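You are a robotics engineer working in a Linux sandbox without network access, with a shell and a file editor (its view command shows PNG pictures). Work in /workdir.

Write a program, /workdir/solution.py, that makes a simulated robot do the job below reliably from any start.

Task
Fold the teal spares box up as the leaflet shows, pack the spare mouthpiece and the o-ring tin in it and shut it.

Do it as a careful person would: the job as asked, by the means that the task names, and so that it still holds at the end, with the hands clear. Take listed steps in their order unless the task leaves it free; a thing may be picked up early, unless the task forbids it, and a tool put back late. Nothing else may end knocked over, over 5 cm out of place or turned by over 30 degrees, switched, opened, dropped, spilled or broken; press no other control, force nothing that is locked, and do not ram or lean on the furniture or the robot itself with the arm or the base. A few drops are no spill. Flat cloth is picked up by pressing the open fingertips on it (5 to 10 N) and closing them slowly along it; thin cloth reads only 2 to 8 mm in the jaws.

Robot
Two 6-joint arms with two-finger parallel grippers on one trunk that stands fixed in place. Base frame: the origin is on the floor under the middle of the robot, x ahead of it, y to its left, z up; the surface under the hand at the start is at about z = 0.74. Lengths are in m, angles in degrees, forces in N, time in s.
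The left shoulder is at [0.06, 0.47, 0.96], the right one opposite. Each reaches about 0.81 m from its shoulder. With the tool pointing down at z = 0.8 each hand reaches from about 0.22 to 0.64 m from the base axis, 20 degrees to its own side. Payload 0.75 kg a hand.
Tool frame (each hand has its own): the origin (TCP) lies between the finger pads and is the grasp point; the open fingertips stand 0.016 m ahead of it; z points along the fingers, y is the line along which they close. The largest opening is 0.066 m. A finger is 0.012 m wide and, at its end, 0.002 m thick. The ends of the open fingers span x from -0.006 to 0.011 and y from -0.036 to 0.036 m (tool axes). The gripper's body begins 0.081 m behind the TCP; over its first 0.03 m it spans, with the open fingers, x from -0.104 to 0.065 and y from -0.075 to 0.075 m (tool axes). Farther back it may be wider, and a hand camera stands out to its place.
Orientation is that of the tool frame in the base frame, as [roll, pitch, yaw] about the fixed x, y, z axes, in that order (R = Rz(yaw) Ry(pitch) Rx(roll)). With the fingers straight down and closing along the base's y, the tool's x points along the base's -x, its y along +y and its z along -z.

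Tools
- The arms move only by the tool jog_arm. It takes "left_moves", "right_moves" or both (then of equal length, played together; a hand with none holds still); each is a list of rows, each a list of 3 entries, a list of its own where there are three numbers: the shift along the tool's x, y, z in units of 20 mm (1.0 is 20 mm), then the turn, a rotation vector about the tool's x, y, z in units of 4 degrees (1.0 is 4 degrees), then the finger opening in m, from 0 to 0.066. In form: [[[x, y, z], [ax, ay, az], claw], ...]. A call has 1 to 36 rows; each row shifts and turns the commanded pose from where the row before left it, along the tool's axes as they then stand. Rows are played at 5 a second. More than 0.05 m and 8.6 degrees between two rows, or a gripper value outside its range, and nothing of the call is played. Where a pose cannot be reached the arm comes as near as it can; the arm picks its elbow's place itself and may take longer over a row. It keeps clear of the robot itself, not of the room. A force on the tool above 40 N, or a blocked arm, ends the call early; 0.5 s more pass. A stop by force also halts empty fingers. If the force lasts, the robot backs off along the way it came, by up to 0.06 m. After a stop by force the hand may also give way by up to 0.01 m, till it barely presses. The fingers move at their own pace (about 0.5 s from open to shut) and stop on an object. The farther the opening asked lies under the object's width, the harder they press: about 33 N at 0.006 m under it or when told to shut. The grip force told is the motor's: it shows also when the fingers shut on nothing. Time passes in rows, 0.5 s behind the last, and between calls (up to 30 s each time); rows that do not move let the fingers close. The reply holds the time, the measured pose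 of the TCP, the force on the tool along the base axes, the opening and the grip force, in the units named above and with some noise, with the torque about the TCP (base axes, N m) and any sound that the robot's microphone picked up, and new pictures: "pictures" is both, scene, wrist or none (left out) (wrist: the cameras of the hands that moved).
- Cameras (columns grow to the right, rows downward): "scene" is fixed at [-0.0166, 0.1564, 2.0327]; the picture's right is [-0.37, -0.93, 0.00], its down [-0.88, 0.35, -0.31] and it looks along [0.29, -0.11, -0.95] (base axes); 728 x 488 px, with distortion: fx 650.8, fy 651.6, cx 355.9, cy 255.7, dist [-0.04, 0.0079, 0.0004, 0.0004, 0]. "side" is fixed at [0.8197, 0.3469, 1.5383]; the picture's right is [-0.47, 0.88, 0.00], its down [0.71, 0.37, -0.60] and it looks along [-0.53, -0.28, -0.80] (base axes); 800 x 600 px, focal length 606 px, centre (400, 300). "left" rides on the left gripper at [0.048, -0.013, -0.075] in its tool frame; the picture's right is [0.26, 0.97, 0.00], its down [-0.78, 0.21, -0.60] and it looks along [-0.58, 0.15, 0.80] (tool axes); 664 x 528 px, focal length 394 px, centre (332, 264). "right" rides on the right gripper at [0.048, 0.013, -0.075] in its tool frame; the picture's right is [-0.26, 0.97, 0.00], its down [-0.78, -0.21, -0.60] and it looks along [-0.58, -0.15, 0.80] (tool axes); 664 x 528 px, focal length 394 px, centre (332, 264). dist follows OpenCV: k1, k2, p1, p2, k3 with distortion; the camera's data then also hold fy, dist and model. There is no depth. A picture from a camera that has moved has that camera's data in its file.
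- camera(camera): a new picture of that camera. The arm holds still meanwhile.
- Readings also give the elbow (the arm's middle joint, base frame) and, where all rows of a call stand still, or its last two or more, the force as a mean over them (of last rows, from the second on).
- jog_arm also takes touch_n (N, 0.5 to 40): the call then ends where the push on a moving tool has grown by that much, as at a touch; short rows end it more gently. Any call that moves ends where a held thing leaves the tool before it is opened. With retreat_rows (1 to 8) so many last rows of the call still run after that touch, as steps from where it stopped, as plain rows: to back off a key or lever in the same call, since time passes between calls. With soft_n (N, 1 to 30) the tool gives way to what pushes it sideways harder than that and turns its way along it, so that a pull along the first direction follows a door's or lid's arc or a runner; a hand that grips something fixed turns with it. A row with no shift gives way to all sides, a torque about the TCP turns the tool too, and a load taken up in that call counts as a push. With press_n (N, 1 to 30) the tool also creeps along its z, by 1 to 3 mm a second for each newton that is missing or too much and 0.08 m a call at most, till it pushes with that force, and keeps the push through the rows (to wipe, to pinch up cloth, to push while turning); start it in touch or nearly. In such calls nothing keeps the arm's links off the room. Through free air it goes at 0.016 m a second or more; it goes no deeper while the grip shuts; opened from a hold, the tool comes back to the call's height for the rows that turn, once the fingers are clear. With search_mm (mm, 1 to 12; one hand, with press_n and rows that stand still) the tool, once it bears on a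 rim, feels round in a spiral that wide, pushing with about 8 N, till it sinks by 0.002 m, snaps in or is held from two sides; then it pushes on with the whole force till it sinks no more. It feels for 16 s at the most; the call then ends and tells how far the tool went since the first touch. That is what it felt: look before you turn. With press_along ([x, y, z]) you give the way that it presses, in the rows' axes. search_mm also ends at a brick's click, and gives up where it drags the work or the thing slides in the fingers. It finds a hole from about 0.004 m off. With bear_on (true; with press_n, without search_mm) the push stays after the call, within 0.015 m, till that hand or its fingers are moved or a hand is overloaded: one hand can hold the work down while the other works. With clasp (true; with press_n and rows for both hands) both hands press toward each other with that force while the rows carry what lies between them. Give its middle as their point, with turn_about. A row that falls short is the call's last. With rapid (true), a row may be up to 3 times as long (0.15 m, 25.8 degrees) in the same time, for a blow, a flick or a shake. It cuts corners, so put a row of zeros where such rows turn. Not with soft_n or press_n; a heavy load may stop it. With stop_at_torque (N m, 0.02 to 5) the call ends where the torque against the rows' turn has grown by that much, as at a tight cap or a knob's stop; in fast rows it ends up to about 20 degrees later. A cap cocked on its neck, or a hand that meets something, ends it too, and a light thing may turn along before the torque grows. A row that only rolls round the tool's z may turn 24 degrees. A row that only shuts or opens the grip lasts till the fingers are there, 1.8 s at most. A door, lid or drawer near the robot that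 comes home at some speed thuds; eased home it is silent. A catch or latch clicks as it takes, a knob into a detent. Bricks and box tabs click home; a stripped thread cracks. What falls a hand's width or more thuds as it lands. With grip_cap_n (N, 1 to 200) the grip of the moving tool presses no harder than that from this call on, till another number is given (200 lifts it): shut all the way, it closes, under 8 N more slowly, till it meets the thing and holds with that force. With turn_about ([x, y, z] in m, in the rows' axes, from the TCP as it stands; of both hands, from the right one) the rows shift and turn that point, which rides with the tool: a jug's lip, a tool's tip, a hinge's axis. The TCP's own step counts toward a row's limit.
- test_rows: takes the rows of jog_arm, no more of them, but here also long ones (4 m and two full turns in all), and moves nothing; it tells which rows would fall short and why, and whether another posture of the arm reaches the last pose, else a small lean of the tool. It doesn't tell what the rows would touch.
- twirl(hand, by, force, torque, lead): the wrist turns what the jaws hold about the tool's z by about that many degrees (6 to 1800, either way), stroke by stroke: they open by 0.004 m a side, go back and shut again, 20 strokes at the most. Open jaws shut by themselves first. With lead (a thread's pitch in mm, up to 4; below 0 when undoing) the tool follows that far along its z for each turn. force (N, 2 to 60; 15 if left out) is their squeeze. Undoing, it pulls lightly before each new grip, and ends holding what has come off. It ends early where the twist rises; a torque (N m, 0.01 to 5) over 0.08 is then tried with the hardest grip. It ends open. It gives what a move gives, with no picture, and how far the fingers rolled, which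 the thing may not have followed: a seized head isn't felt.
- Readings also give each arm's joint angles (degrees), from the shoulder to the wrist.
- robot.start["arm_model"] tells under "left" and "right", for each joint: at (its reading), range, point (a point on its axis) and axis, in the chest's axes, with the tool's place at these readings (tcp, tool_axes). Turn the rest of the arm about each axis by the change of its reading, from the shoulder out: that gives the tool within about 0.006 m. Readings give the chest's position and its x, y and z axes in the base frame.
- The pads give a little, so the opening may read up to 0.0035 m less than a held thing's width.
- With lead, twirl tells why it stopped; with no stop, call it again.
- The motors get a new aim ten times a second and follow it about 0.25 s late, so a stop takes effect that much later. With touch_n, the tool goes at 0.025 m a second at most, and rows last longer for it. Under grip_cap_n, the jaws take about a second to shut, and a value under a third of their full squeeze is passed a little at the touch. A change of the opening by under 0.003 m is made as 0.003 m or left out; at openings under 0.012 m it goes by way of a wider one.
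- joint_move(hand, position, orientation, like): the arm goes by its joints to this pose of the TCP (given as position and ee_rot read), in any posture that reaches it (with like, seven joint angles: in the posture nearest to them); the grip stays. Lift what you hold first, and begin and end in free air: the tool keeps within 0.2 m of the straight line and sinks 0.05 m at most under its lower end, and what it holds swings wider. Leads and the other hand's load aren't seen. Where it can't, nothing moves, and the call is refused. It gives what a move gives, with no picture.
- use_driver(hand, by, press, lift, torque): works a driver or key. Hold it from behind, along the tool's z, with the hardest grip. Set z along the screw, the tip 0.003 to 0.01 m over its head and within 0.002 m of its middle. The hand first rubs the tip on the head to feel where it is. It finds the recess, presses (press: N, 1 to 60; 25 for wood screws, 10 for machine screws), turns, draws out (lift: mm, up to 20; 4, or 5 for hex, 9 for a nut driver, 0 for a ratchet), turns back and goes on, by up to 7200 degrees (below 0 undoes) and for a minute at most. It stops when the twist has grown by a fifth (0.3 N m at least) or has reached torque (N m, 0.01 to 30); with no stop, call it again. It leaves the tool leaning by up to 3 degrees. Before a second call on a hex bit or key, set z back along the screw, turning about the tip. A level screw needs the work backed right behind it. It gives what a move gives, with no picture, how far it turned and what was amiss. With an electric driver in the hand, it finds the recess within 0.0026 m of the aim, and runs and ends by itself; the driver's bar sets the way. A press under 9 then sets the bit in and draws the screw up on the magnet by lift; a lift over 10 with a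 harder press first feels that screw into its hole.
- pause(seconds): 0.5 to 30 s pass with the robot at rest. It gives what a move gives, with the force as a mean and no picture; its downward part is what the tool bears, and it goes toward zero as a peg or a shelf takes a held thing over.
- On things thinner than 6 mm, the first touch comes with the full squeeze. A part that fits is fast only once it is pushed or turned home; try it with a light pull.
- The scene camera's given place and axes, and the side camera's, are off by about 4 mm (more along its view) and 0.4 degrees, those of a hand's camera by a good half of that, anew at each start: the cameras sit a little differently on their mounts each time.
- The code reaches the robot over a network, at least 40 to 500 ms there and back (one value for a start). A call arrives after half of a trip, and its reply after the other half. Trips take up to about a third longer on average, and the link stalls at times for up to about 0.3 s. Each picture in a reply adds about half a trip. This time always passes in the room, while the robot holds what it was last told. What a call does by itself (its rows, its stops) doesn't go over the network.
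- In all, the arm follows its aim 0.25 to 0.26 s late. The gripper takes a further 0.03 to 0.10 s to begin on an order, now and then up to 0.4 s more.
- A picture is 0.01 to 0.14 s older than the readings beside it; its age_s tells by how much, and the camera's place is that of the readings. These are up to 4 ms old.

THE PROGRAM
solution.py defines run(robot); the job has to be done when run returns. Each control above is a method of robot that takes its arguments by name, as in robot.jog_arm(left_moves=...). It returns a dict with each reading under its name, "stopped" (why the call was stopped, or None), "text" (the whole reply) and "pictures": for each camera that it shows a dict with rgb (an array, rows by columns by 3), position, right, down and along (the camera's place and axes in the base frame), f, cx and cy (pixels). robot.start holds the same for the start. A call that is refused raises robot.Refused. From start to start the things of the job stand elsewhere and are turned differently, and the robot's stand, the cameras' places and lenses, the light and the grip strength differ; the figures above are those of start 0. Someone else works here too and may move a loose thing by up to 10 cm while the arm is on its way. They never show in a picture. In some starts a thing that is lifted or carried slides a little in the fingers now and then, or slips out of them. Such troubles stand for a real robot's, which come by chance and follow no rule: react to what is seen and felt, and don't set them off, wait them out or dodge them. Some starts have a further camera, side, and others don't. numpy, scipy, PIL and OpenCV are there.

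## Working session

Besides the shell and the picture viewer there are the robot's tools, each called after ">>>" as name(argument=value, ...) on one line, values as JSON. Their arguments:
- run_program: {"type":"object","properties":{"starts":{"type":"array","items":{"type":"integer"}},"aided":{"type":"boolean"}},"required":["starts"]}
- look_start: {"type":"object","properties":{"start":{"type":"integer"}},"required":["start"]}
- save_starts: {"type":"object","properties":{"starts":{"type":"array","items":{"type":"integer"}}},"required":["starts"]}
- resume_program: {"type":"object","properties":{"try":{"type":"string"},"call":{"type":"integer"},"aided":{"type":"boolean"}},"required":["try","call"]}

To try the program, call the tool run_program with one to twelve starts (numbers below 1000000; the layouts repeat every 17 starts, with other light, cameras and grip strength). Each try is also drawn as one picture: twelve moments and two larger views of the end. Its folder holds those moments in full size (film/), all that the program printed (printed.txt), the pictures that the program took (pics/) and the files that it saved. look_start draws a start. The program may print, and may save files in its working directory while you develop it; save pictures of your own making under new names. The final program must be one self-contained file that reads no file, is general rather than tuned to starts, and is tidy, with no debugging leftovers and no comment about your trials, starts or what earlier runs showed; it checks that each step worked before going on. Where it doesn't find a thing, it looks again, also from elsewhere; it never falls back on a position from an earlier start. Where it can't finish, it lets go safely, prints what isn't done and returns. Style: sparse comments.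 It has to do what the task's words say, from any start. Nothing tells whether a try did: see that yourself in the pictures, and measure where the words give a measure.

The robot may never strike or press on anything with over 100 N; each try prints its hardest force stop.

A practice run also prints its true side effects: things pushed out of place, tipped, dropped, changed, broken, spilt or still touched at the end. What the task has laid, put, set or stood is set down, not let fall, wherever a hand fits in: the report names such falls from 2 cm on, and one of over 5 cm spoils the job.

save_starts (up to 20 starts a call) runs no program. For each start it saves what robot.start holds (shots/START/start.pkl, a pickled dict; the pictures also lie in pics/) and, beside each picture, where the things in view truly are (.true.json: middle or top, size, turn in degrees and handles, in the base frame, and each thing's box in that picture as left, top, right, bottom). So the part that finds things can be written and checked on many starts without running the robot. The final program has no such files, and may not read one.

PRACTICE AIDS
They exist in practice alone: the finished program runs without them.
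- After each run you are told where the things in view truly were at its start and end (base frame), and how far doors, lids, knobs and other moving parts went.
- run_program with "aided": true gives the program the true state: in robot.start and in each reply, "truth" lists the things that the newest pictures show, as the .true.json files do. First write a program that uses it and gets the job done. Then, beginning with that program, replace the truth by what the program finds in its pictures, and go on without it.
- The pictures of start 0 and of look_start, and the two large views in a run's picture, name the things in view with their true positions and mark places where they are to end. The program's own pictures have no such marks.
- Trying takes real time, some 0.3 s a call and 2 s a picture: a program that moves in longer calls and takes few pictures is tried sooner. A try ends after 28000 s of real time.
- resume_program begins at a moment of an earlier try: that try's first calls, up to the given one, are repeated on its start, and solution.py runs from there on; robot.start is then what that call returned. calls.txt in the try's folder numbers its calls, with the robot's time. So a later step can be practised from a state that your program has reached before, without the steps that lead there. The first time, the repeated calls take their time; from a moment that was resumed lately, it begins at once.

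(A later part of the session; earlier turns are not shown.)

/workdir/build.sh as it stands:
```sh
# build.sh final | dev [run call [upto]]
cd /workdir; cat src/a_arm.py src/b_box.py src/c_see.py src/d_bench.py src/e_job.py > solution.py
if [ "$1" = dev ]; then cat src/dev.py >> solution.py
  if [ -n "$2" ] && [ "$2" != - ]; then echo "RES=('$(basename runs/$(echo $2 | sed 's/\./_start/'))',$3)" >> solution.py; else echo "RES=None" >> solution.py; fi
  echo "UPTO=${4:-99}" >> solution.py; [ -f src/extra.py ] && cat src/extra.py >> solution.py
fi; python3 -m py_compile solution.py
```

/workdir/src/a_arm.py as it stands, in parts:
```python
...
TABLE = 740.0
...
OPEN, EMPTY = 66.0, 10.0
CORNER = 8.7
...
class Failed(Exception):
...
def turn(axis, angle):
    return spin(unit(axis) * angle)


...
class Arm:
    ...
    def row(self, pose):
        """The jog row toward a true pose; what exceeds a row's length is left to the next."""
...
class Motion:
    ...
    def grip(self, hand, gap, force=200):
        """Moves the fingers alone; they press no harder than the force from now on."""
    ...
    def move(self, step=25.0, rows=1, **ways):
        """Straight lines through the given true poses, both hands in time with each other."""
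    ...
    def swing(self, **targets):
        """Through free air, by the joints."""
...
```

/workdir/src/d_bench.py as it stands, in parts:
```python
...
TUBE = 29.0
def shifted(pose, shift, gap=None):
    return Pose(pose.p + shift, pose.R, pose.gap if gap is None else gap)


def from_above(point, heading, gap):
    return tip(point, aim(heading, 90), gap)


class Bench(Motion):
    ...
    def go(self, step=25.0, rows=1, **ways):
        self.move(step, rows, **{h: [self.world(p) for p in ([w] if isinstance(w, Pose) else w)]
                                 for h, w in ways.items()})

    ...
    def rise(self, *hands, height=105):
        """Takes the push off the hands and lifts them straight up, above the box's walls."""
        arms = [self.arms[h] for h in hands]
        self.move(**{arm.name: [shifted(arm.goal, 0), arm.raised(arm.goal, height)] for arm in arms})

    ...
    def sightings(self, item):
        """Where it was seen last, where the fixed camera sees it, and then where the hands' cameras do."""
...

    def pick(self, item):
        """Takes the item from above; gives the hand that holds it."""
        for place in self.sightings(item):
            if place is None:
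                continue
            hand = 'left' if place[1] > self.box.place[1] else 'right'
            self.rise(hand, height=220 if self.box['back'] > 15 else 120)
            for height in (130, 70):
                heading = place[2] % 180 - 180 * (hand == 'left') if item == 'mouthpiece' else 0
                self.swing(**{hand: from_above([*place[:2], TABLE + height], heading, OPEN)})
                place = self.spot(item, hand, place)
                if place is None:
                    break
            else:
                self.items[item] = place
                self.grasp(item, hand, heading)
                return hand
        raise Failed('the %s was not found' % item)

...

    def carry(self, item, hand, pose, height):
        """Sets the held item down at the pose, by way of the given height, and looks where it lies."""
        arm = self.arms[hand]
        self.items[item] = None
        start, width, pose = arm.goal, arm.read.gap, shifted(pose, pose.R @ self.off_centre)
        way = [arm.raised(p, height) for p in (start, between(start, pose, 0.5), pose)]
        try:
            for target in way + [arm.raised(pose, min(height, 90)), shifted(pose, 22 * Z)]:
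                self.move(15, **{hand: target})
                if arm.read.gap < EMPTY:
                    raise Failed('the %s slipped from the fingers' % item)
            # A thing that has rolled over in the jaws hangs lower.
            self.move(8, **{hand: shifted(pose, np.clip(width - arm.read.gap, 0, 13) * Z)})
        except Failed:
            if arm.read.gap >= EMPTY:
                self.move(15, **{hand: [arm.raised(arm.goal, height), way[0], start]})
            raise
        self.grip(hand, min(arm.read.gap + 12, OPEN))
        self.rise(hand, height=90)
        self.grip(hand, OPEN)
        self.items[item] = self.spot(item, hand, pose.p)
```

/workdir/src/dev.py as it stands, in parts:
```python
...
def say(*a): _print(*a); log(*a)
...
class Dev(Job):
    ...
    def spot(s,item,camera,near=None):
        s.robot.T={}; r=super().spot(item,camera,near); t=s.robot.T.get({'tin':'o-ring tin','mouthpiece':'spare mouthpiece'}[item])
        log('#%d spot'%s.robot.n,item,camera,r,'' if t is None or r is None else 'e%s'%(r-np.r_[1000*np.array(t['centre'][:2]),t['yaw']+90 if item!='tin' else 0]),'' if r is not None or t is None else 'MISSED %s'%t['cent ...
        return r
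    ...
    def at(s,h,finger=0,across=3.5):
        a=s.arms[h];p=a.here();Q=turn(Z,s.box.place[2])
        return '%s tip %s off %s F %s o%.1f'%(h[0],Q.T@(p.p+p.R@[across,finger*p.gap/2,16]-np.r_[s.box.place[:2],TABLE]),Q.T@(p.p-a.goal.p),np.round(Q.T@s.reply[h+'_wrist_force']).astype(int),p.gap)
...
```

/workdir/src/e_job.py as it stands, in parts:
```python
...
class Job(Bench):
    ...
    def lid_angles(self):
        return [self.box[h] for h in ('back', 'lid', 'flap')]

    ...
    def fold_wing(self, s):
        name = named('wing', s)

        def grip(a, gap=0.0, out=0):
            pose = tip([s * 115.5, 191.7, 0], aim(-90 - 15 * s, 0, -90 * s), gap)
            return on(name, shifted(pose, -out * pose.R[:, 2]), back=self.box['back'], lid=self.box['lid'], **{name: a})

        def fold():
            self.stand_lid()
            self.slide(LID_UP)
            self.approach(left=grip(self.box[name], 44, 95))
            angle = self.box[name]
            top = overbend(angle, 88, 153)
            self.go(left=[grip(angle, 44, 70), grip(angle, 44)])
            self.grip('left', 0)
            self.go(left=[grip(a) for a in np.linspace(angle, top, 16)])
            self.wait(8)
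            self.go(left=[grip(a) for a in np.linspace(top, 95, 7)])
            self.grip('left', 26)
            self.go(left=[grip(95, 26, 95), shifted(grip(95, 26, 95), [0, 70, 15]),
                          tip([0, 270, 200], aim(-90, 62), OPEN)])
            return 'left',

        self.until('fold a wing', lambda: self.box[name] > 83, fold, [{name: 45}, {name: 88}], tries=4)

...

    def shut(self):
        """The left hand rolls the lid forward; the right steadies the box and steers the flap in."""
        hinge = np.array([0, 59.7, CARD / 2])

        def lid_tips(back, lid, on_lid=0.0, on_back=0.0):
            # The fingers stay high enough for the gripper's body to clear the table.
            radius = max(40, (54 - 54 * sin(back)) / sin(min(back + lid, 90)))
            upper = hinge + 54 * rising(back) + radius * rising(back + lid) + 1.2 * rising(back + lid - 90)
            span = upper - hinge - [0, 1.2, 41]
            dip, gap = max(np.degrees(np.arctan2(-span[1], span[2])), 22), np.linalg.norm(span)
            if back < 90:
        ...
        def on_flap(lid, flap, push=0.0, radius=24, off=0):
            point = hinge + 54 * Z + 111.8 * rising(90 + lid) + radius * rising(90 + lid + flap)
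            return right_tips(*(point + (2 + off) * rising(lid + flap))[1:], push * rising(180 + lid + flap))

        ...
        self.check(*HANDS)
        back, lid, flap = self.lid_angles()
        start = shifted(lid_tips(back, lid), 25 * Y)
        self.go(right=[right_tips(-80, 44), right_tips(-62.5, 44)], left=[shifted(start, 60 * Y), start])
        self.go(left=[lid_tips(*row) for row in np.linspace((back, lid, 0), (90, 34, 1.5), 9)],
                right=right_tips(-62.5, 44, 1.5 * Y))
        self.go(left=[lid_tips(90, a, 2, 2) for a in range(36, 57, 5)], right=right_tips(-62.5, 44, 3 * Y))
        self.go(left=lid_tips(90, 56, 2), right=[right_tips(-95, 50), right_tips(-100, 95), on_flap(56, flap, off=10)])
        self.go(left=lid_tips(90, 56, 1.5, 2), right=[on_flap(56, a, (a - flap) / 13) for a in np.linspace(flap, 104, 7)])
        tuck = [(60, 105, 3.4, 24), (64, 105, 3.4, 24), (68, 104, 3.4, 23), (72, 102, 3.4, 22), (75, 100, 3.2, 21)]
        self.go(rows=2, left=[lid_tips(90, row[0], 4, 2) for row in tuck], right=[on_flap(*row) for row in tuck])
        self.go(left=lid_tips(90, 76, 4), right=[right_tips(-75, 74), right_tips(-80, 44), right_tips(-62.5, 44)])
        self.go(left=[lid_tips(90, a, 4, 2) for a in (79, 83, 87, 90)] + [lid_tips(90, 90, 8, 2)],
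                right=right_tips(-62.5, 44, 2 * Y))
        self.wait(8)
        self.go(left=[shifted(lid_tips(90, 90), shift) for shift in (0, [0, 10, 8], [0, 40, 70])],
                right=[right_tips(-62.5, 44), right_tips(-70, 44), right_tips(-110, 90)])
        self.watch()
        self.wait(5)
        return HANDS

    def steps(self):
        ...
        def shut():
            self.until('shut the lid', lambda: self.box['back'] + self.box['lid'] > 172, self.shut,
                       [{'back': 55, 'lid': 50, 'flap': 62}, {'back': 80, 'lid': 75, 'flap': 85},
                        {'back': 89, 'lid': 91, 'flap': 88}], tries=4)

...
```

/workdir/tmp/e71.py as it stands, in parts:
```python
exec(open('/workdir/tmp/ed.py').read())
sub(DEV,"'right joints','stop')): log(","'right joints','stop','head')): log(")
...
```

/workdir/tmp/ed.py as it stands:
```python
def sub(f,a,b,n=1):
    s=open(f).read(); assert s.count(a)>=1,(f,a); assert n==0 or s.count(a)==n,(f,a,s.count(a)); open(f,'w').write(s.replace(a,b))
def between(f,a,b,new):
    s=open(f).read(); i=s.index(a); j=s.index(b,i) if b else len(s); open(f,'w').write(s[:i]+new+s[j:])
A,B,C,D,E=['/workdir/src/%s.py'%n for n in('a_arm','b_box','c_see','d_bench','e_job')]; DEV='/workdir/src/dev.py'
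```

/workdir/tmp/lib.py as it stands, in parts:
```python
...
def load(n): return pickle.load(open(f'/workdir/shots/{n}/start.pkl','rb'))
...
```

>>> resume_program(try="070_start25", call=461, aided=true)

```text
start 25: the program ran to its end; ended at 971 s after 53 calls; force stops 0; side effects: none; picture: runs/071_start25/film.png
truly, at the start (base frame, m): teal spares box middle [0.478, -0.001, 0.741], turned -10.0 degrees; spare mouthpiece middle [0.455, 0.326, 0.749], turned 5.0 degrees; teal spares box inside top [0.478, 0.0, 0.742], turned -10.0 degrees; o-ring tin middle [0.461, -0.217, 0.748], turned -93.0 degrees; teal spares box left lid wing middle [0.412, 0.186, 0.741], turned to 0.0 degrees (shut 90.0, open 0.0); teal spares box left back ear middle [0.387, 0.102, 0.741], turned to 0.0 degrees (shut 90.0, open 0.0); teal spares box lid middle [0.507, 0.166, 0.741], turned to -0.0 degrees (shut 90.0, open 0.0); teal spares box lid flap middle [0.521, 0.243, 0.741], turned to -0.0 degrees (shut 90.0, open 0.0); teal spares box left front ear middle [0.357, -0.068, 0.741], turned to -0.0 degrees (shut 90.0, open 0.0); teal spares box back wall middle [0.493, 0.084, 0.741], turned to -0.0 degrees (shut 90.0, open 0.0); teal spares box left side middle [0.371, 0.017, 0.741], turned to -0.0 degrees (shut 90.0, open 0.0); teal spares box wall top middle [0.458, -0.116, 0.741], turned to -0.0 degrees (shut 90.0, open 0.0); teal spares box inner wall middle [0.453, -0.144, 0.741], turned to -0.0 degrees (shut 90.0, open 0.0); teal spares box front wall middle [0.463, -0.087, 0.741], turned to -0.0 degrees (shut 90.0, open 0.0); teal spares box right lid wing middle [0.604, 0.152, 0.741], turned to 0.0 degrees (shut 90.0, open 0.0); teal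 spares box right back ear middle [0.599, 0.065, 0.741], turned to 0.0 degrees (shut 90.0, open 0.0)
truly, at the end (base frame, m): teal spares box middle [0.349, -0.008, 0.741], turned -1.0 degrees; spare mouthpiece middle [0.32, -0.004, 0.751], turned 89.0 degrees; teal spares box inside top [0.35, -0.007, 0.742], turned -1.0 degrees; o-ring tin middle [0.386, -0.007, 0.75], turned -96.0 degrees; teal spares box wall top middle [0.348, -0.066, 0.795], turned to 89.7 degrees (shut 90.0, open 0.0); teal spares box front wall middle [0.348, -0.068, 0.768], turned to 89.5 degrees (shut 90.0, open 0.0); teal spares box inner wall middle [0.348, -0.063, 0.768], turned to 89.6 degrees (shut 90.0, open 0.0); teal spares box lid flap middle [0.348, -0.06, 0.766], turned to 85.6 degrees (shut 90.0, open 0.0); teal spares box left front ear middle [0.296, -0.064, 0.768], turned to 89.6 degrees (shut 90.0, open 0.0); teal spares box right front ear middle [0.4, -0.067, 0.768], turned to 89.6 degrees (shut 90.0, open 0.0); teal spares box lid middle [0.35, -0.003, 0.792], turned to 94.4 degrees (shut 90.0, open 0.0); teal spares box left lid wing middle [0.272, -0.004, 0.772], turned to 89.3 degrees (shut 90.0, open 0.0); teal spares box right lid wing middle [0.427, -0.007, 0.772], turned to 88.9 degrees (shut 90.0, open 0.0); teal spares box left side middle [0.268, -0.006, 0.768], turned to 89.6 degrees (shut 90.0, open 0.0); teal spares box right side middle [0.431, -0.01, 0.768], turned to 89.6 degrees (shut 90.0, open 0.0); teal spares box back wall middle [0.351, 0.052, 0.768], turned to 88.6 degrees (shut 90.0, open 0.0)
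truly, parts that move: teal spares box left lid wing turns from 90 (shut) to 0 (open) degrees: 0 at the start, 0 to 152 on the way, 89.3 at the end; teal spares box left back ear turns from 90 (shut) to 0 (open) degrees: 0 at the start, -23.8 to 149.8 on the way, 89.5 at the end; teal spares box lid turns from 90 (shut) to 0 (open) degrees: -0 at the start, -0.4 to 94.4 on the way, 94.4 at the end; teal spares box lid flap turns from 90 (shut) to 0 (open) degrees: -0 at the start, -13.3 to 102.5 on the way, 85.6 at the end; teal spares box left front ear turns from 90 (shut) to 0 (open) degrees: -0 at the start, -23.8 to 149.7 on the way, 89.6 at the end; teal spares box back wall turns from 90 (shut) to 0 (open) degrees: -0 at the start, -2.3 to 90.5 on the way, 88.6 at the end; teal spares box left side turns from 90 (shut) to 0 (open) degrees: -0 at the start, -0 to 147.7 on the way, 89.6 at the end; teal spares box wall top turns from 90 (shut) to 0 (open) degrees: -0 at the start, -0.7 to 101.8 on the way, 89.7 at the end
[349.4  -8.8  -1.4  89.   90.3  90.   24.4  23.7  58.5  90.6  90.   89.5  90.5  90.1  90.   87.6  91.6]
{'left': array([ 1.2,  0.3,  0. ,  3.8,  0.6, -0.6, -0.7, -1.9,  1.6,  2.7,  0.1, -1. ]), 'right': array([ 0.1, -0.6, -0.5,  1.2,  2.2,  1.8,  1.6, -0.9,  0. ,  6.4, -0.4, -7.4])}
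#483 [350.1  -8.7  -1.2] B24 L24 F57 W90 90 | l tip [ -0.2 162.5  52.2] off [-0.3  0.6 -1.9] F [-2  1  2] o16.4 | r tip [ -0.1 -63.   43.2] off [-0.1 -0.4 -0.8] F [-1 -2  1] o49.6
#486 [350.   -6.9  -1. ] B90 L40 F57 W90 90 | l tip [-1.5 38.5 84.8] off [-1.5 -0.  -3.2] F [ 0  2 -2] o50.8 | r tip [ -1.4 -60.1  44.7] off [-1.3  2.3  0.7] F [-1 -2  0] o49.6
#489 [349.1  -6.3  -0.9] B90 L61 F57 W90 90 | l tip [-2.9 26.3 76.3] off [-2.9 -0.5 -2.4] F [ 0  4 -1] o50.8 | r tip [ -2.8 -58.6  46.1] off [-2.5  3.8  2. ] F [ 0 -5 -1] o49.6
#492 [349.8  -6.7  -0.9] B90 L61 F57 W90 90 | l tip [-2.7 26.  76.5] off [-2.5 -0.8 -2. ] F [ 2 -2 -1] o50.8 | r tip [ -0.6 -58.7 119. ] off [-0.4  1.1  0.5] F [ 0 -1 -2] o49.6
#495 [347.  -10.8  -1.1] B88 L61 F102 W90 90 | l tip [-5.4 22.7 78.4] off [-5.3 -4.  -0.4] F [-1  2  0] o51.2 | r tip [ -0.3 -42.9  95.2] off [-0.3  0.2 -0.2] F [-2 -7  1] o49.6
#498 [347.8  -8.8  -1. ] B87 L84 F94 W89 89 | l tip [-4.8 20.9 63.1] off [-4.6 -0.7 -3. ] F [-3  5  3] o46.2 | r tip [ -2.8 -50.6  63.5] off [-2.7  1.5  0.5] F [ 0 -2  2] o49.6
#501 [348.1  -8.2  -1. ] B88 L88 F91 W89 89 | l tip [-4.2 22.8 59.5] off [-4.   1.3 -5.6] F [-2  3  2] o45.6 | r tip [ -2.1 -61.6  42.2] off [-1.9  1.  -1.8] F [-1 -3  2] o49.6
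#504 [347.6  -6.6  -1.3] B90 L93 F87 W89 89 | l tip [-5.2 20.5 53.5] off [-4.9  0.4 -2.3] F [-3  5 15] o42.8 | r tip [ -2.3 -58.9  43.4] off [-2.1  3.6 -0.6] F [-1 -4 -1] o49.6
#508 [349.4  -8.   -1.3] B89 L94 F86 W89 89 | l tip [  1.7  60.6 124.6] off [ 1.8  0.3 -1.1] F [ 2 -4 -1] o42.4 | r tip [  -1.  -109.1   88.5] off [-0.8  0.9 -1.4] F [ 1  2 -3] o49.6
[348.6  -8.5  -1.4  89.   90.3  90.   86.5  89.8  96.9  90.6  89.9  89.3  91.   90.1  90.   87.8  91.7]
{'left': array([ 1.2,  0.3,  0.1,  3.7,  0.6, -0.7, -0.5, -2.1,  2.2,  3.2, -0.1, -0.3]), 'right': array([ 0.2, -0.6, -0.2,  1.2,  1.9,  2.1,  1.5, -0.8,  1.2,  6.5, -0.2, -5.1])}
The box is folded, packed and shut.
retries: ['slide the blank into reach x3', 'latch the front wall x2'] calls 514 pics 27 real 150s cpu 5s 11:02:34
```

```bash
cd /workdir; for d in runs/055_* runs/056_* runs/057_*; do echo $d; grep -E "^#.*tip" $d/log.txt | sed -n '4,6p;13,15p' | cut -c1-210; done; python3 - <<'EOF'
import pickle,glob,numpy as np,sys
np.set_printoptions(precision=2,suppress=True,linewidth=200)
for d in sorted(glob.glob('/workdir/runs/070_*')):
    sn=pickle.load(open(d+'/snaps.pkl','rb')); s=sn[max(sn)]
    print(d[-7:],s['arms']['right']['friction'],s['arms']['right']['sag'],s['box']['x'][29:41].round(1))
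EOF
```

```text
runs/055_start1
runs/056_start1
runs/057_start1
start17 [0.29 0.5  0.4  0.07 0.07 0.15] [ 0.31  1.25  0.89  0.22 -0.66 -0.04] [ 1.  -0.4  0.3 -2.   1.2 -2.8  0.5 -1.1  1.9  0.3  2.8 -2.7]
start18 [0.35 0.6  0.41 0.17 0.01 0.31] [ 0.17  1.02  0.51 -0.03  0.03  0.19] [ 0.4 -0.5  0.9 -0.8 -1.  -1.4  1.5 -0.7  3.7  4.3  1.5 -0.6]
start20 [0.33 0.56 0.43 0.2  0.02 0.42] [-0.34  1.04  0.36 -0.42  0.12 -0.  ] [ 0.3 -0.4  0.3 -0.9 -0.1 -1.5  0.7 -1.3  2.1  1.8 -0.6 -2.2]
start22 [0.14 0.6  0.43 0.25 0.15 0.39] [-0.49  0.66  1.02 -0.14  0.24 -0.4 ] [-0.6 -1.   0.2  3.5  0.2 -1.1  2.2 -1.2  1.2  6.  -1.2 -5.7]
start24 [0.21 0.59 0.47 0.28 0.24 0.58] [-0.46  1.07  0.69  0.21  0.23 -0.65] [ 0.1 -0.3  0.3 -0.9 -0.4  1.3 -0.4 -0.9  2.2 -5.2  2.9 -1.9]
start25 [0.21 0.66 0.46 0.18 0.12 0.34] [-0.49  1.42  0.21 -0.09  0.05 -0.42] [-0.  -0.5 -0.3  1.3  2.1  1.6  1.5 -0.9  0.2  6.5 -0.1 -6.6]
start26 [0.26 0.57 0.43 0.3  0.01 0.46] [ 0.17  0.45  1.12 -0.3   0.12  0.25] [-0.2 -0.5  0.5  1.2  0.   0.8  1.  -1.4  2.8  1.8  0.7 -1.4]
start27 [0.42 0.63 0.5  0.26 0.05 0.45] [ 0.09  0.77  0.67 -0.42  0.15  0.25] [ 0.  -0.4  0.1  0.   0.9 -2.8  1.  -1.8  2.3  2.2  1.  -3.5]
start28 [0.31 0.58 0.4  0.35 0.   0.67] [-0.29  1.05  0.4  -0.12  0.13 -0.03] [ 0.6 -0.5  0.5 -1.7 -0.4 -2.6 -0.7 -0.2  2.8 -2.7  1.9 -2.6]
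start29 [0.27 0.69 0.54 0.28 0.15 0.45] [-0.16  1.37  0.03 -0.36  0.29  0.21] [-0.1 -0.5  0.6  1.5  1.4 -3.4 -0.1 -1.1  2.4  3.5  1.1 -1.4]
start30 [0.27 0.57 0.36 0.22 0.05 0.37] [-0.05  1.33  0.52 -0.05  0.07 -0.1 ] [-0.7 -1.2  1.1  3.2  2.   0.6 -0.5 -0.2  1.3  5.7 -2.8 -4.9]
start32 [0.23 0.55 0.52 0.16 0.08 0.29] [-0.07  0.49  1.15 -0.24 -0.08 -0.13] [ 1.6 -0.8  0.5 -4.  -1.8  0.6  0.4 -1.   1.3 -5.1  3.5 -4.9]
```

```bash
cd /workdir && for d in runs/055_* runs/056_* runs/057_*; do echo $d; grep -E "tip" $d/printed.txt | cut -c1-210 | head -12; done
```

```text
runs/055_start1
runs/056_start1
runs/057_start1
```

```bash
cd /workdir && for d in runs/055_* runs/056_* runs/057_*; do echo $d; cut -c1-200 $d/log.txt | head -14; done
```

```text
runs/055_start1
#450 shut lr [348 -9 -1.1] e(-0.7 -1.6 0.1) IW88(+2) W-90(+2) n1 188/32
90 dv 1.6 BW19 LID28 FL57 l [-2.1  1.7] F[2 2] r [-0.2  0.9] F[-2  1]
91 dv 3.1 BW90 LID35 FL57 l [-0.8 -2.4] F[ 2 -2] r [3.1 1.8] F[-3  0]
93 dv 2.7 BW90 LID57 FL57 l [-1.5 -2.1] F[ 4 -1] r [2.8 1.3] F[-4  0]
94 dv 1.9 BW90 LID57 FL57 l [-0.7 -2.9] F[-2 -1] r [-1.5 -2.4] F[ 0 -2]
95 dv -3.5 BW89 LID55 FL116 l [-6.  -0.2] F[ 2 -1] r [ 1.7 -0. ] F[-5  2]
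97 dv -3.9 BW89 LID72 FL122 l [-5.5  0.4] F[4 3] r [4. 1.] F[-1  2]
98 dv -0.1 BW89 LID78 FL98 l [-2.2 -2.7] F[2 2] r [-1.  -1.2] F[-2  2]
99 dv 3.1 BW90 LID93 FL87 l [ 0.9 -4.3] F[ 1 10] r [3.  0.1] F[-3  0]
2 dv 1.4 BW88 LID93 FL87 l [-0.1 -2.2] F[-4 -1] r [ 0.5 -2.9] F[ 2 -3]
#484 > lrs [348 -10 -1.1] e(-1.1 -1.0 -0.0) IW88(+2) BW88 LID93(-3) FL87(+10)~8 S+90(+1) n4 634/119
MARK shut the lid 484
MARK STEP 8 484
retries: ['lift a side wall x2', 'latch the front wall x2'] calls 484 pics 23 real 131s cpu 4s 06:11:57
runs/056_start1
#450 shut lr [348 -9 -1.1] e(-0.7 -1.6 0.1) IW88(+2) W-90(+2) n1 186/29
90 dv 2.5 BW19 LID28 FL57 l [-2.5  1. ] F[2 2] r [-0.7 -0.3] F[-2  1]
91 dv 4.7 BW90 LID33 FL57 l [ 0.8 -2.5] F[ 3 -2] r [2.9 0.2] F[-3  0]
93 dv 4.7 BW90 LID52 FL57 l [ 0.1 -2.6] F[ 5 -1] r [2.7 0.1] F[-5  0]
94 dv 0.3 BW90 LID52 FL57 l [-1.  -3.7] F[-2  0] r [-1.5 -2.6] F[ 0 -2]
95 dv -4.0 BW89 LID51 FL116 l [-6.2 -0.3] F[ 1 -1] r [2.9 0.1] F[-5  2]
97 dv -4.4 BW88 LID68 FL122 l [-5.2 -0.2] F[4 2] r [5.  0.5] F[-1  2]
98 dv 1.2 BW90 LID72 FL102 l [-1.7 -3.9] F[2 2] r [-1.5 -2. ] F[-2  2]
99 dv 5.6 BW90 LID93 FL88 l [ 2.4 -8.7] F[1 6] r [ 3.  -1.5] F[-3  0]
2 dv 2.3 BW88 LID92 FL87 l [-0.2 -1.5] F[-4 -1] r [ 1.  -2.8] F[ 2 -3]
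#484 > lrs [346 -5 -1.8] e(-0.3 -1.3 -0.2) IW88(+2) BW88 LID92(-3) FL87(+9)~8 S+90(+1) n4 642/108
MARK shut the lid 484
MARK STEP 8 484
retries: ['lift a side wall x2', 'latch the front wall x2'] calls 484 pics 23 real 103s cpu 4s 06:15:15
runs/057_start1
#450 shut lr [348 -9 -1.1] e(-0.6 -1.6 0.2) IW88(+2) W-90(+2) n1 186/32
90 dv 7.6 BW19 LID28 FL57 l [-2.7  1.2] F[2 2] r [-1.1 -0.1] F[-2  1]
91 dv 0.4 BW88 LID41 FL57 l [-2.2 -1.2] F[ 2 -2] r [2.8 0.5] F[-3  0]
93 dv 0.8 BW90 LID62 FL57 l [-2.9 -1.8] F[ 3 -1] r [3.9 1.2] F[-3  0]
94 dv 0.1 BW90 LID62 FL57 l [-2.1 -2.9] F[-2  1] r [-1.3 -1.6] F[ 0 -2]
95 dv -4.0 BW88 LID61 FL113 l [-6.2 -0.3] F[ 3 -1] r [ 1.  -0.8] F[-6  2]
97 dv -4.1 BW88 LID80 FL117 l [-4.7  0.2] F[5 4] r [ 3.8 -0.2] F[-1  1]
98 dv -3.0 BW90 LID85 FL94 l [-2.9 -3.5] F[3 2] r [-0.5 -1.9] F[-2  2]
99 dv -0.1 BW90 LID93 FL88 l [-1.8  0.1] F[ 1 12] r [ 2.7 -1.2] F[-3  1]
2 dv -0.6 BW88 LID93 FL86 l [-0.3 -2.6] F[-3 -2] r [ 0.7 -2.8] F[ 1 -2]
#484 > lrs [348 -18 -1.1] e(-1.5 -0.3 -0.0) IW88(+2) BW88 LID93(-4) FL86(+11)~7 W-90(+2) n12 626/127
MARK shut the lid 484
MARK STEP 8 484
retries: ['lift a side wall x2', 'latch the front wall x2'] calls 484 pics 23 real 115s cpu 9s 06:17:58
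```

```bash
cd /workdir && cat > tmp/e72.py <<'EOF'
exec(open('/workdir/tmp/ed.py').read())
sub(E,'''    def shut(self):
        """The left hand rolls the lid forward; the right steadies the box and steers the flap in."""
''','''    def shut(self, bend):
        """The left hand rolls the lid forward; the right steadies the box and bends the flap in by that angle."""
''')
sub(E,'''        self.go(left=lid_tips(90, 56, 1.5, 2), right=[on_flap(56, a, (a - flap) / 13) for a in np.linspace(flap, 104, 7)])
        tuck = [(60, 105, 3.4, 24), (64, 105, 3.4, 24), (68, 104, 3.4, 23), (72, 102, 3.4, 22), (75, 100, 3.2, 21)]
        self.go(rows=2, left=[lid_tips(90, row[0], 4, 2) for row in tuck], right=[on_flap(*row) for row in tuck])
''','''        self.go(left=lid_tips(90, 56, 1.5, 2),
                right=[on_flap(56, a, (a - flap) / 13) for a in np.linspace(flap, bend, 7)])
        tuck = [(60, 1, 24), (64, 1, 24), (68, 0, 23), (72, -2, 22), (75, -4, 21)]
        self.go(rows=2, left=[lid_tips(90, a, 4, 2) for a, _, _ in tuck],
                right=[on_flap(a, bend + more, (bend - 60) / 13, radius) for a, more, radius in tuck])
''')
sub(E,'''            self.until('shut the lid', lambda: self.box['back'] + self.box['lid'] > 172, self.shut,
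''','''            bends = iter((107, 113, 118, 122))
            self.until('shut the lid', lambda: sum(self.lid_angles()[:2]) > 172, lambda: self.shut(next(bends)),
''')
sub(E,"lambda: self.box[name] > 83, fold, [{name: 45}, {name: 88}]","lambda: self.box[name] > 72, fold, [{name: 45}, {name: 90}]")
between(D,'    def pick(self, item):','    def carry(self','''    def hover(self, item, hand, place, height):
        heading = place[2] % 180 - 180 * (hand == 'left') if item == 'mouthpiece' else 0
        self.swing(**{hand: from_above([*place[:2], TABLE + height], heading, OPEN)})
        return heading

    def pick(self, item):
        """Takes the item from above; gives the hand that holds it."""
        for place in self.sightings(item):
            if place is None:
                continue
            hand = 'left' if place[1] > self.box.place[1] else 'right'
            self.rise(hand, height=220 if self.box['back'] > 15 else 120)
            for height in (130, 70):
                self.hover(item, hand, place, height)
                place = self.spot(item, hand, place)
                if place is None:
                    break
            else:
                self.items[item] = place
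                self.grasp(item, hand, place)
                return hand
        raise Failed('the %s was not found' % item)

    def grasp(self, item, hand, place):
        """The mouthpiece is taken across its tube; on the wider flange it would roll out of the jaws."""
        heading = self.hover(item, hand, place, 55)
        offsets, gap = ((12, 16), 54) if item == 'mouthpiece' else ((0,), 62)
        for offset in offsets:
            shift = offset * turn(Z, place[2]) @ X
            pose = from_above(np.r_[place[:2], TABLE + 3.5] + shift, heading, gap)
            self.move(12, **{hand: [shifted(self.arms[hand].goal, 0, gap), shifted(pose, 35 * Z), pose]})
            self.off_centre = shift @ pose.R
            if self.grip(hand, 0, 16) < TUBE + 5 or offset == offsets[-1]:
                break
            self.grip(hand, gap)
        if self.arms[hand].read.gap < EMPTY:
            raise Failed('the %s was missed' % item)

''')
EOF
python3 tmp/e72.py
cat > src/extra.py <<'EOF'
_take=Dev.take
def take(s,r):
    _take(s,r)
    if hasattr(s,'looks') and s.robot.n>226: say('#%d'%s.robot.n,s.at('left'),'|',s.at('right',0,CORNER),s.arms['right'].joints)
Dev.take=take
_until=Dev.until
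def until(s,what,done,act,outcomes=(),tries=3):
    if what=='fold an ear' and not done(): say(s.arms['right'].error); act(); raise Failed('enough')
    _until(s,what,done,act,outcomes,tries)
Dev.until=until
EOF
grep -E "MARK|^#2[0-9][0-9] " runs/070_start18/log.txt | sed -n '8,26p' | cut -c1-150
```

```text
MARK fold a side wall 159
MARK STEP 2 159
MARK slide the blank into reach 172
MARK fold an ear 189
#207 > lrs [344 -13 4.1] e(3.4 -0.2 -0.1) F-87 n3 653/52
MARK fold an ear 207
#211 fold l [344 -13 4.1] e(3.3 -0.3 -0.3) S+88(+1) n1 110/2
#224 > lrs [344 -13 3.9] e(3.2 -0.3 -0.1) S+91 B+88(+2) n3 670/47
MARK fold an ear 224
#229 fold l [344 -13 4.0] e(2.7 -1.1 -0.1) S+89(+2) B+88(+2) n1 77/2
#233 FAILED fold an ear stopped in row 2 (right hand): the force on the tool passed its limit at 40 N (the readings are from after the stop); the comm
#248 > lrs [339 -13 3.5] e(3.5 -0.5 -0.0) S+91 B+88(+2) B--9 n3 650/49
#253 fold l [339 -13 3.5] e(2.5 -1.0 0.0) S+89(+2) B+88(+2) n1 66/2
#266 > lrs [338 -13 3.8] e(2.8 -0.5 -0.0) IW1(-2) S+91 B+88(+2) S-90 B-87 n3 658/47
MARK fold an ear 266
MARK STEP 3 266
#267 spot mouthpiece scene [316.7 304.8  98. ] e[1.7 1.8 2. ] 
#268 spot tin scene [ 330. -281.    0.] e[ 2. -2.  0.] 
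#272 lift_edge r [338 -13 3.8] e(3.2 -0.2 -0.0) IW1(-3) S+88(+2) B+88(+2) n3 36/13
```

```bash
cd /workdir && sh build.sh dev 070.18 224
```

```text
(no output)
```

>>> resume_program(try="070_start18", call=224, aided=true)

```text
start 18: the program ran to its end; ended at 542 s after 22 calls; force stops 0; side effects: none; picture: runs/072_start18/film.png
truly, at the start (base frame, m): teal spares box middle [0.298, 0.014, 0.741], turned 23.0 degrees; spare mouthpiece middle [0.315, 0.303, 0.749], turned 6.0 degrees; teal spares box inside top [0.297, 0.015, 0.742], turned 23.0 degrees; o-ring tin middle [0.345, -0.228, 0.748], turned -112.0 degrees; teal spares box inner wall middle [0.355, -0.119, 0.741], turned to -0.0 degrees (shut 90.0, open 0.0); teal spares box wall top middle [0.344, -0.092, 0.741], turned to -0.0 degrees (shut 90.0, open 0.0); teal spares box front wall middle [0.332, -0.065, 0.741], turned to -0.0 degrees (shut 90.0, open 0.0); teal spares box right lid wing middle [0.319, 0.212, 0.741], turned to 0.0 degrees (shut 90.0, open 0.0); teal spares box right front ear middle [0.431, -0.022, 0.741], turned to -0.0 degrees (shut 90.0, open 0.0); teal spares box right back ear middle [0.362, 0.136, 0.741], turned to 0.0 degrees (shut 90.0, open 0.0); teal spares box left front ear middle [0.233, -0.108, 0.741], turned to -0.0 degrees (shut 90.0, open 0.0); teal spares box lid middle [0.23, 0.17, 0.741], turned to -0.0 degrees (shut 90.0, open 0.0); teal spares box lid flap middle [0.199, 0.242, 0.741], turned to -0.0 degrees (shut 90.0, open 0.0); teal spares box right side middle [0.397, 0.057, 0.741], turned to -0.0 degrees (shut 90.0, open 0.0); teal spares box back wall middle [0.263, 0.094, 0.741], turned to -0.0 degrees (shut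 90.0, open 0.0); teal spares box left side middle [0.198, -0.029, 0.741], turned to -0.0 degrees (shut 90.0, open 0.0)
truly, at the end (base frame, m): teal spares box middle [0.343, -0.014, 0.741], turned 4.0 degrees; spare mouthpiece middle [0.315, 0.303, 0.749], turned 6.0 degrees; teal spares box inside top [0.343, -0.012, 0.742], turned 4.0 degrees; o-ring tin middle [0.328, -0.279, 0.748], turned -111.0 degrees; teal spares box lid middle [0.331, 0.156, 0.741], turned to 0.1 degrees (shut 90.0, open 0.0); teal spares box inner wall middle [0.354, -0.158, 0.741], turned to 0.6 degrees (shut 90.0, open 0.0); teal spares box right back ear middle [0.392, 0.049, 0.768], turned to 87.6 degrees (shut 90.0, open 0.0); teal spares box left back ear middle [0.287, 0.041, 0.768], turned to 88.0 degrees (shut 90.0, open 0.0); teal spares box wall top middle [0.352, -0.129, 0.741], turned to -0.0 degrees (shut 90.0, open 0.0); teal spares box left front ear middle [0.296, -0.076, 0.769], turned to 87.1 degrees (shut 90.0, open 0.0); teal spares box right front ear middle [0.4, -0.067, 0.769], turned to 88.4 degrees (shut 90.0, open 0.0); teal spares box back wall middle [0.337, 0.073, 0.741], turned to 0.1 degrees (shut 90.0, open 0.0); teal spares box lid flap middle [0.325, 0.234, 0.741], turned to 0.0 degrees (shut 90.0, open 0.0); teal spares box front wall middle [0.35, -0.1, 0.741], turned to -0.7 degrees (shut 90.0, open 0.0); teal spares box right lid wing middle [0.428, 0.166, 0.741], turned to 0.3 degrees (shut 90.0, open 0.0); teal spares box left lid wing middle [0.234, 0.152, 0.741], turned to 0.3 degrees (shut 90.0, open 0.0)
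truly, parts that move: teal spares box inner wall turns from 90 (shut) to 0 (open) degrees: -0 at the start, -0 to 0.9 on the way, 0.6 at the end; teal spares box wall top turns from 90 (shut) to 0 (open) degrees: -0 at the start, -0.6 to 0.7 on the way, -0 at the end; teal spares box front wall turns from 90 (shut) to 0 (open) degrees: -0 at the start, -1.1 to 0.5 on the way, -0.7 at the end; teal spares box right lid wing turns from 90 (shut) to 0 (open) degrees: 0 at the start, 0 to 0.3 on the way, 0.3 at the end; teal spares box right front ear turns from 90 (shut) to 0 (open) degrees: -0 at the start, -22.9 to 149.2 on the way, 88.4 at the end; teal spares box right back ear turns from 90 (shut) to 0 (open) degrees: 0 at the start, -22.9 to 150.4 on the way, 87.6 at the end; teal spares box left front ear turns from 90 (shut) to 0 (open) degrees: -0 at the start, -26.6 to 150.1 on the way, 87.1 at the end; teal spares box lid turns from 90 (shut) to 0 (open) degrees: -0 at the start, -0.2 to 2.3 on the way, 0.1 at the end
ip [   0.3 -141.6   -0.4] off [ 0.2 -1.6 -1. ] F [ 4  4 19] o0.0 [  31.    33.3  118.4   81.5   36.5 -133.2]
#235 l tip [-68.6  29.1  38.3] off [-2.7 -1.2  1.3] F [-1  5  2] o0.7 | r tip [   0.3 -141.8   -0.4] off [ 0.2 -1.8 -1. ] F [ 3  4 19] o0.0 [  31.    33.3  118.4   81.5   36.5 -133.2]
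#236 l tip [-51.1  56.2  37.8] off [-0.6 -2.   0.8] F [ 2 -6 -2] o0.7 | r tip [   0.2 -141.8   -0.4] off [ 0.1 -1.8 -1. ] F [ 4  4 20] o0.0 [  31.    33.3  118.4   81.5   36.5 -133.2]
#237 l tip [-50.5  57.8  37.9] off [-0.1 -0.5  0.9] F [ 2 -3 -2] o29.8 | r tip [   0.2 -141.8   -0.4] off [ 0.1 -1.8 -1. ] F [ 4  5 20] o0.0 [  31.    33.3  118.4   81.5   36.5 -133.2]
#238 l tip [-49.6  58.2 113.5] off [ 0.9 -0.  -0.5] F [-1 -1 -3] o29.8 | r tip [   1.7 -142.4  112. ] off [ 1.7 -2.4 -0.2] F [ 0  0 -3] o0.0 [  31.    15.8  117.8   59.9   43.  -105.8]
#239 l tip [ -0.3 139.1 139. ] off [-0.2 -0.1 -0.2] F [ 2 -3 -1] o66.0 | r tip [  -0.1 -144.8  138.1] off [-0.  -0.2  0.6] F [ 0 -1 -4] o66.0 [ 35.7  12.3 111.1  34.9  46.7 -78.8]
Stopped: enough. Not done: fold the ears; latch the front wall; fold the back wall, wings and flap; pack the mouthpiece; pack the tin; shut the lid.
#240 l tip [ -0.4 139.2 139.1] off [-0.3  0.  -0.1] F [ 1 -2 -2] o66.0 | r tip [   0.1 -144.5  138.4] off [0.1 0.  0.9] F [ 0  0 -2] o66.0 [ 35.7  12.3 111.1  34.9  46.7 -78.8]
#241 l tip [ -0.4 139.3 139.1] off [-0.3  0.1 -0.1] F [ 2 -2 -1] o66.0 | r tip [  -0.1 -144.1  138.8] off [-0.1  0.5  1.3] F [ 0  1 -2] o66.0 [ 35.7  12.3 111.1  34.9  46.7 -78.8]
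#242 l tip [  0.8 161.1 196.9] off [ 0.8  0.8 -2. ] F [-1  0 -2] o66.0 | r tip [   0.2 -143.9  139.2] off [0.1 0.6 1.7] F [ 1  0 -2] o66.0 [ 35.7  12.3 111.1  34.9  46.7 -78.8]
#243 l tip [  0.7 161.2 197.2] off [ 0.7  0.9 -1.7] F [ 0  0 -3] o66.0 | r tip [   0.6 -143.8  139.4] off [0.6 0.8 1.9] F [ 1  1 -2] o66.0 [ 35.7  12.3 111.1  34.9  46.7 -78.8]
#244 l tip [  1.1 161.1 197.6] off [ 1.1  0.7 -1.3] F [ 0 -1 -2] o66.0 | r tip [   0.6 -143.5  139.7] off [0.6 1.  2.2] F [ 1  0 -2] o66.0 [ 35.7  12.3 111.1  34.9  46.7 -78.8]
#245 l tip [  1.3 160.9 198. ] off [ 1.3  0.6 -0.9] F [ 1  0 -2] o66.0 | r tip [   0.8 -166.9  197.5] off [ 0.7 -1.1  0.2] F [ 0  0 -2] o66.0 [ 32.8   5.1 108.1  30.9  56.7 -74.6]
#246 l tip [  1.  160.7 198.6] off [ 0.9  0.4 -0.4] F [ 1  0 -2] o66.0 | r tip [   0.5 -167.1  199.1] off [ 0.4 -1.4  1.8] F [ 1  0 -2] o66.0 [ 32.8   5.1 108.1  30.9  56.7 -74.6]
retries: ['fold a side wall x2'] calls 246 pics 1 real 106s cpu 1s 11:20:46
```

```bash
cd /workdir && head -16 runs/072_start18/log.txt | cut -c1-220; grep -n "#22[5-9]\|#23[0-5]" runs/070_start18/log.txt | cut -c1-150
```

```text
[ 0.1 -0.1  0.6 -1.1 -1.  -1.2  0.7  0.2  1.1  2.   1.5  0.3]
#227 l tip [-83.3  88.6  90.3] off [1.4 0.6 1.3] F [-1  4  0] o42.0 | r tip [   0.1 -139.9   87.5] off [0.  0.2 0.3] F [0 0 2] o0.0 [  31.1   19.3  118.5   64.4   40.8 -111.6]
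#228 l tip [-84.3  87.5  87.2] off [ 0.4 -0.4  2.1] F [ 0 -1  1] o42.0 | r tip [  -0.8 -141.6   30.1] off [-0.8 -1.6 -0.4] F [-2 -1  2] o0.0 [  31.1   28.3  118.9   75.5   37.4 -125.7]
#229 fold l [344 -13 4.0] e(2.7 -1.0 -0.1) S+89(+2) B+88(+2) n1 77/4
#230 l tip [-83.3  89.5  86.7] off [ 0.1 -0.1  1.6] F [0 0 2] o42.0 | r tip [   1.  -140.3    4.6] off [ 0.9 -0.3 -0. ] F [-2 -2  2] o0.0 [  31.    32.6  118.5   80.7   36.6 -132.3]
#231 l tip [-83.5  89.5  86.3] off [-0.1 -0.1  1.2] F [ 0 -1  1] o42.0 | r tip [   0.5 -141.6   -0.3] off [ 0.4 -1.6 -0.9] F [ 3  3 18] o0.0 [  31.    33.3  118.4   81.5   36.5 -133.2]
#232 l tip [-84.8  87.   38.5] off [-0.1 -1.   1.5] F [0 0 1] o42.0 | r tip [   0.5 -141.6   -0.4] off [ 0.4 -1.6 -1. ] F [ 4  4 19] o0.0 [  31.    33.3  118.4   81.5   36.5 -133.2]
#233 l tip [-84.4  87.4  37.6] off [ 0.2 -0.6  0.6] F [2 1 0] o1.0 | r tip [   0.3 -141.5   -0.4] off [ 0.2 -1.5 -1. ] F [ 3  4 21] o0.0 [  31.    33.3  118.4   81.5   36.5 -133.2]
#234 l tip [-68.5  29.3  38.5] off [-2.6 -1.1  1.5] F [-3  6  0] o0.7 | r tip [   0.3 -141.6   -0.4] off [ 0.2 -1.6 -1. ] F [ 4  4 19] o0.0 [  31.    33.3  118.4   81.5   36.5 -133.2]
#235 l tip [-68.6  29.1  38.3] off [-2.7 -1.2  1.3] F [-1  5  2] o0.7 | r tip [   0.3 -141.8   -0.4] off [ 0.2 -1.8 -1. ] F [ 3  4 19] o0.0 [  31.    33.3  118.4   81.5   36.5 -133.2]
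#236 l tip [-51.1  56.2  37.8] off [-0.6 -2.   0.8] F [ 2 -6 -2] o0.7 | r tip [   0.2 -141.8   -0.4] off [ 0.1 -1.8 -1. ] F [ 4  4 20] o0.0 [  31.    33.3  118.4   81.5   36.5 -133.2]
#237 l tip [-50.5  57.8  37.9] off [-0.1 -0.5  0.9] F [ 2 -3 -2] o29.8 | r tip [   0.2 -141.8   -0.4] off [ 0.1 -1.8 -1. ] F [ 4  5 20] o0.0 [  31.    33.3  118.4   81.5   36.5 -133.2]
#238 l tip [-49.6  58.2 113.5] off [ 0.9 -0.  -0.5] F [-1 -1 -3] o29.8 | r tip [   1.7 -142.4  112. ] off [ 1.7 -2.4 -0.2] F [ 0  0 -3] o0.0 [  31.    15.8  117.8   59.9   43.  -105.8]
#239 l tip [ -0.3 139.1 139. ] off [-0.2 -0.1 -0.2] F [ 2 -3 -1] o66.0 | r tip [  -0.1 -144.8  138.1] off [-0.  -0.2  0.6] F [ 0 -1 -4] o66.0 [ 35.7  12.3 111.1  34.9  46.7 -78.8]
#240 l tip [ -0.4 139.2 139.1] off [-0.3  0.  -0.1] F [ 1 -2 -2] o66.0 | r tip [   0.1 -144.5  138.4] off [0.1 0.  0.9] F [ 0  0 -2] o66.0 [ 35.7  12.3 111.1  34.9  46.7 -78.8]
#241 l tip [ -0.4 139.3 139.1] off [-0.3  0.1 -0.1] F [ 2 -2 -1] o66.0 | r tip [  -0.1 -144.1  138.8] off [-0.1  0.5  1.3] F [ 0  1 -2] o66.0 [ 35.7  12.3 111.1  34.9  46.7 -78.8]
219:   #225 TEXT head pan, tilt: [4.0, 51.2]
220:   #226 TEXT head pan, tilt: [4.0, 51.2]
221:   #227 TEXT head pan, tilt: [4.0, 51.2]
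222:   #228 TEXT head pan, tilt: [4.0, 51.2]
223:#229 fold l [344 -13 4.0] e(2.7 -1.1 -0.1) S+89(+2) B+88(+2) n1 77/2
224:   #230 TEXT head pan, tilt: [4.0, 51.2]
225:   #231 TEXT head pan, tilt: [4.0, 51.2]
226:   #232 TEXT head pan, tilt: [4.0, 51.2]
227:   #233 TEXT head pan, tilt: [4.0, 51.2]
228:   #233 STOP stopped in row 2 (right hand): the force on the tool passed its limit at 40 N (the reading
229:#233 FAILED fold an ear stopped in row 2 (right hand): the force on the tool passed its limit at 40 N (the readings are from after the stop); the 
230:   #234 TEXT head pan, tilt: [4.0, 51.2]
231:   #235 TEXT head pan, tilt: [4.0, 51.2]
```

```bash
cd /workdir && rm src/extra.py; grep -h FAILED runs/05[39]_*/log.txt runs/069_start{8,16,19,21,23}/log.txt runs/070_*/log.txt | sed 's/^#[0-9]* //' | cut -c1-110 | sort | uniq -c; grep -l "has moved" runs/*/log.txt; sh build.sh final; awk 'length>120{print FILENAME": "FNR": "length}' src/[a-e]_*.py; python3 -m pyflakes solution.py 2>&1 | head; wc solution.py
```

```text
      1 FAILED fold a side wall row 1 steps farther than a row can; nothing moved
      1 FAILED fold an ear stopped in row 2 (right hand): the force on the tool passed its limit at 40 N (the readings
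      1 FAILED latch the front wall stopped in row 18 (right hand): the force on the tool passed its limit at 40 N (th
      1 FAILED latch the front wall stopped in row 3 (right hand): the force on the tool passed its limit at 40 N (the
      1 FAILED latch the front wall the box was not recognised
      3 FAILED pack the mouthpiece out of reach
      1 FAILED pack the mouthpiece stopped in row 1 (left hand): the held thing left the tool; the commanded pose is n
      2 FAILED pack the mouthpiece the mouthpiece slipped from the fingers
      3 FAILED pack the mouthpiece the mouthpiece was missed
      1 FAILED set the mouthpiece aside the mouthpiece slipped from the fingers
      1 FAILED set the tin aside the tin was missed
src/c_see.py: 74: 124
src/c_see.py: 84: 124
src/d_bench.py: 74: 121
src/d_bench.py: 88: 121
python3.13: No module named pyflakes
 1477  8496 71002 solution.py
```

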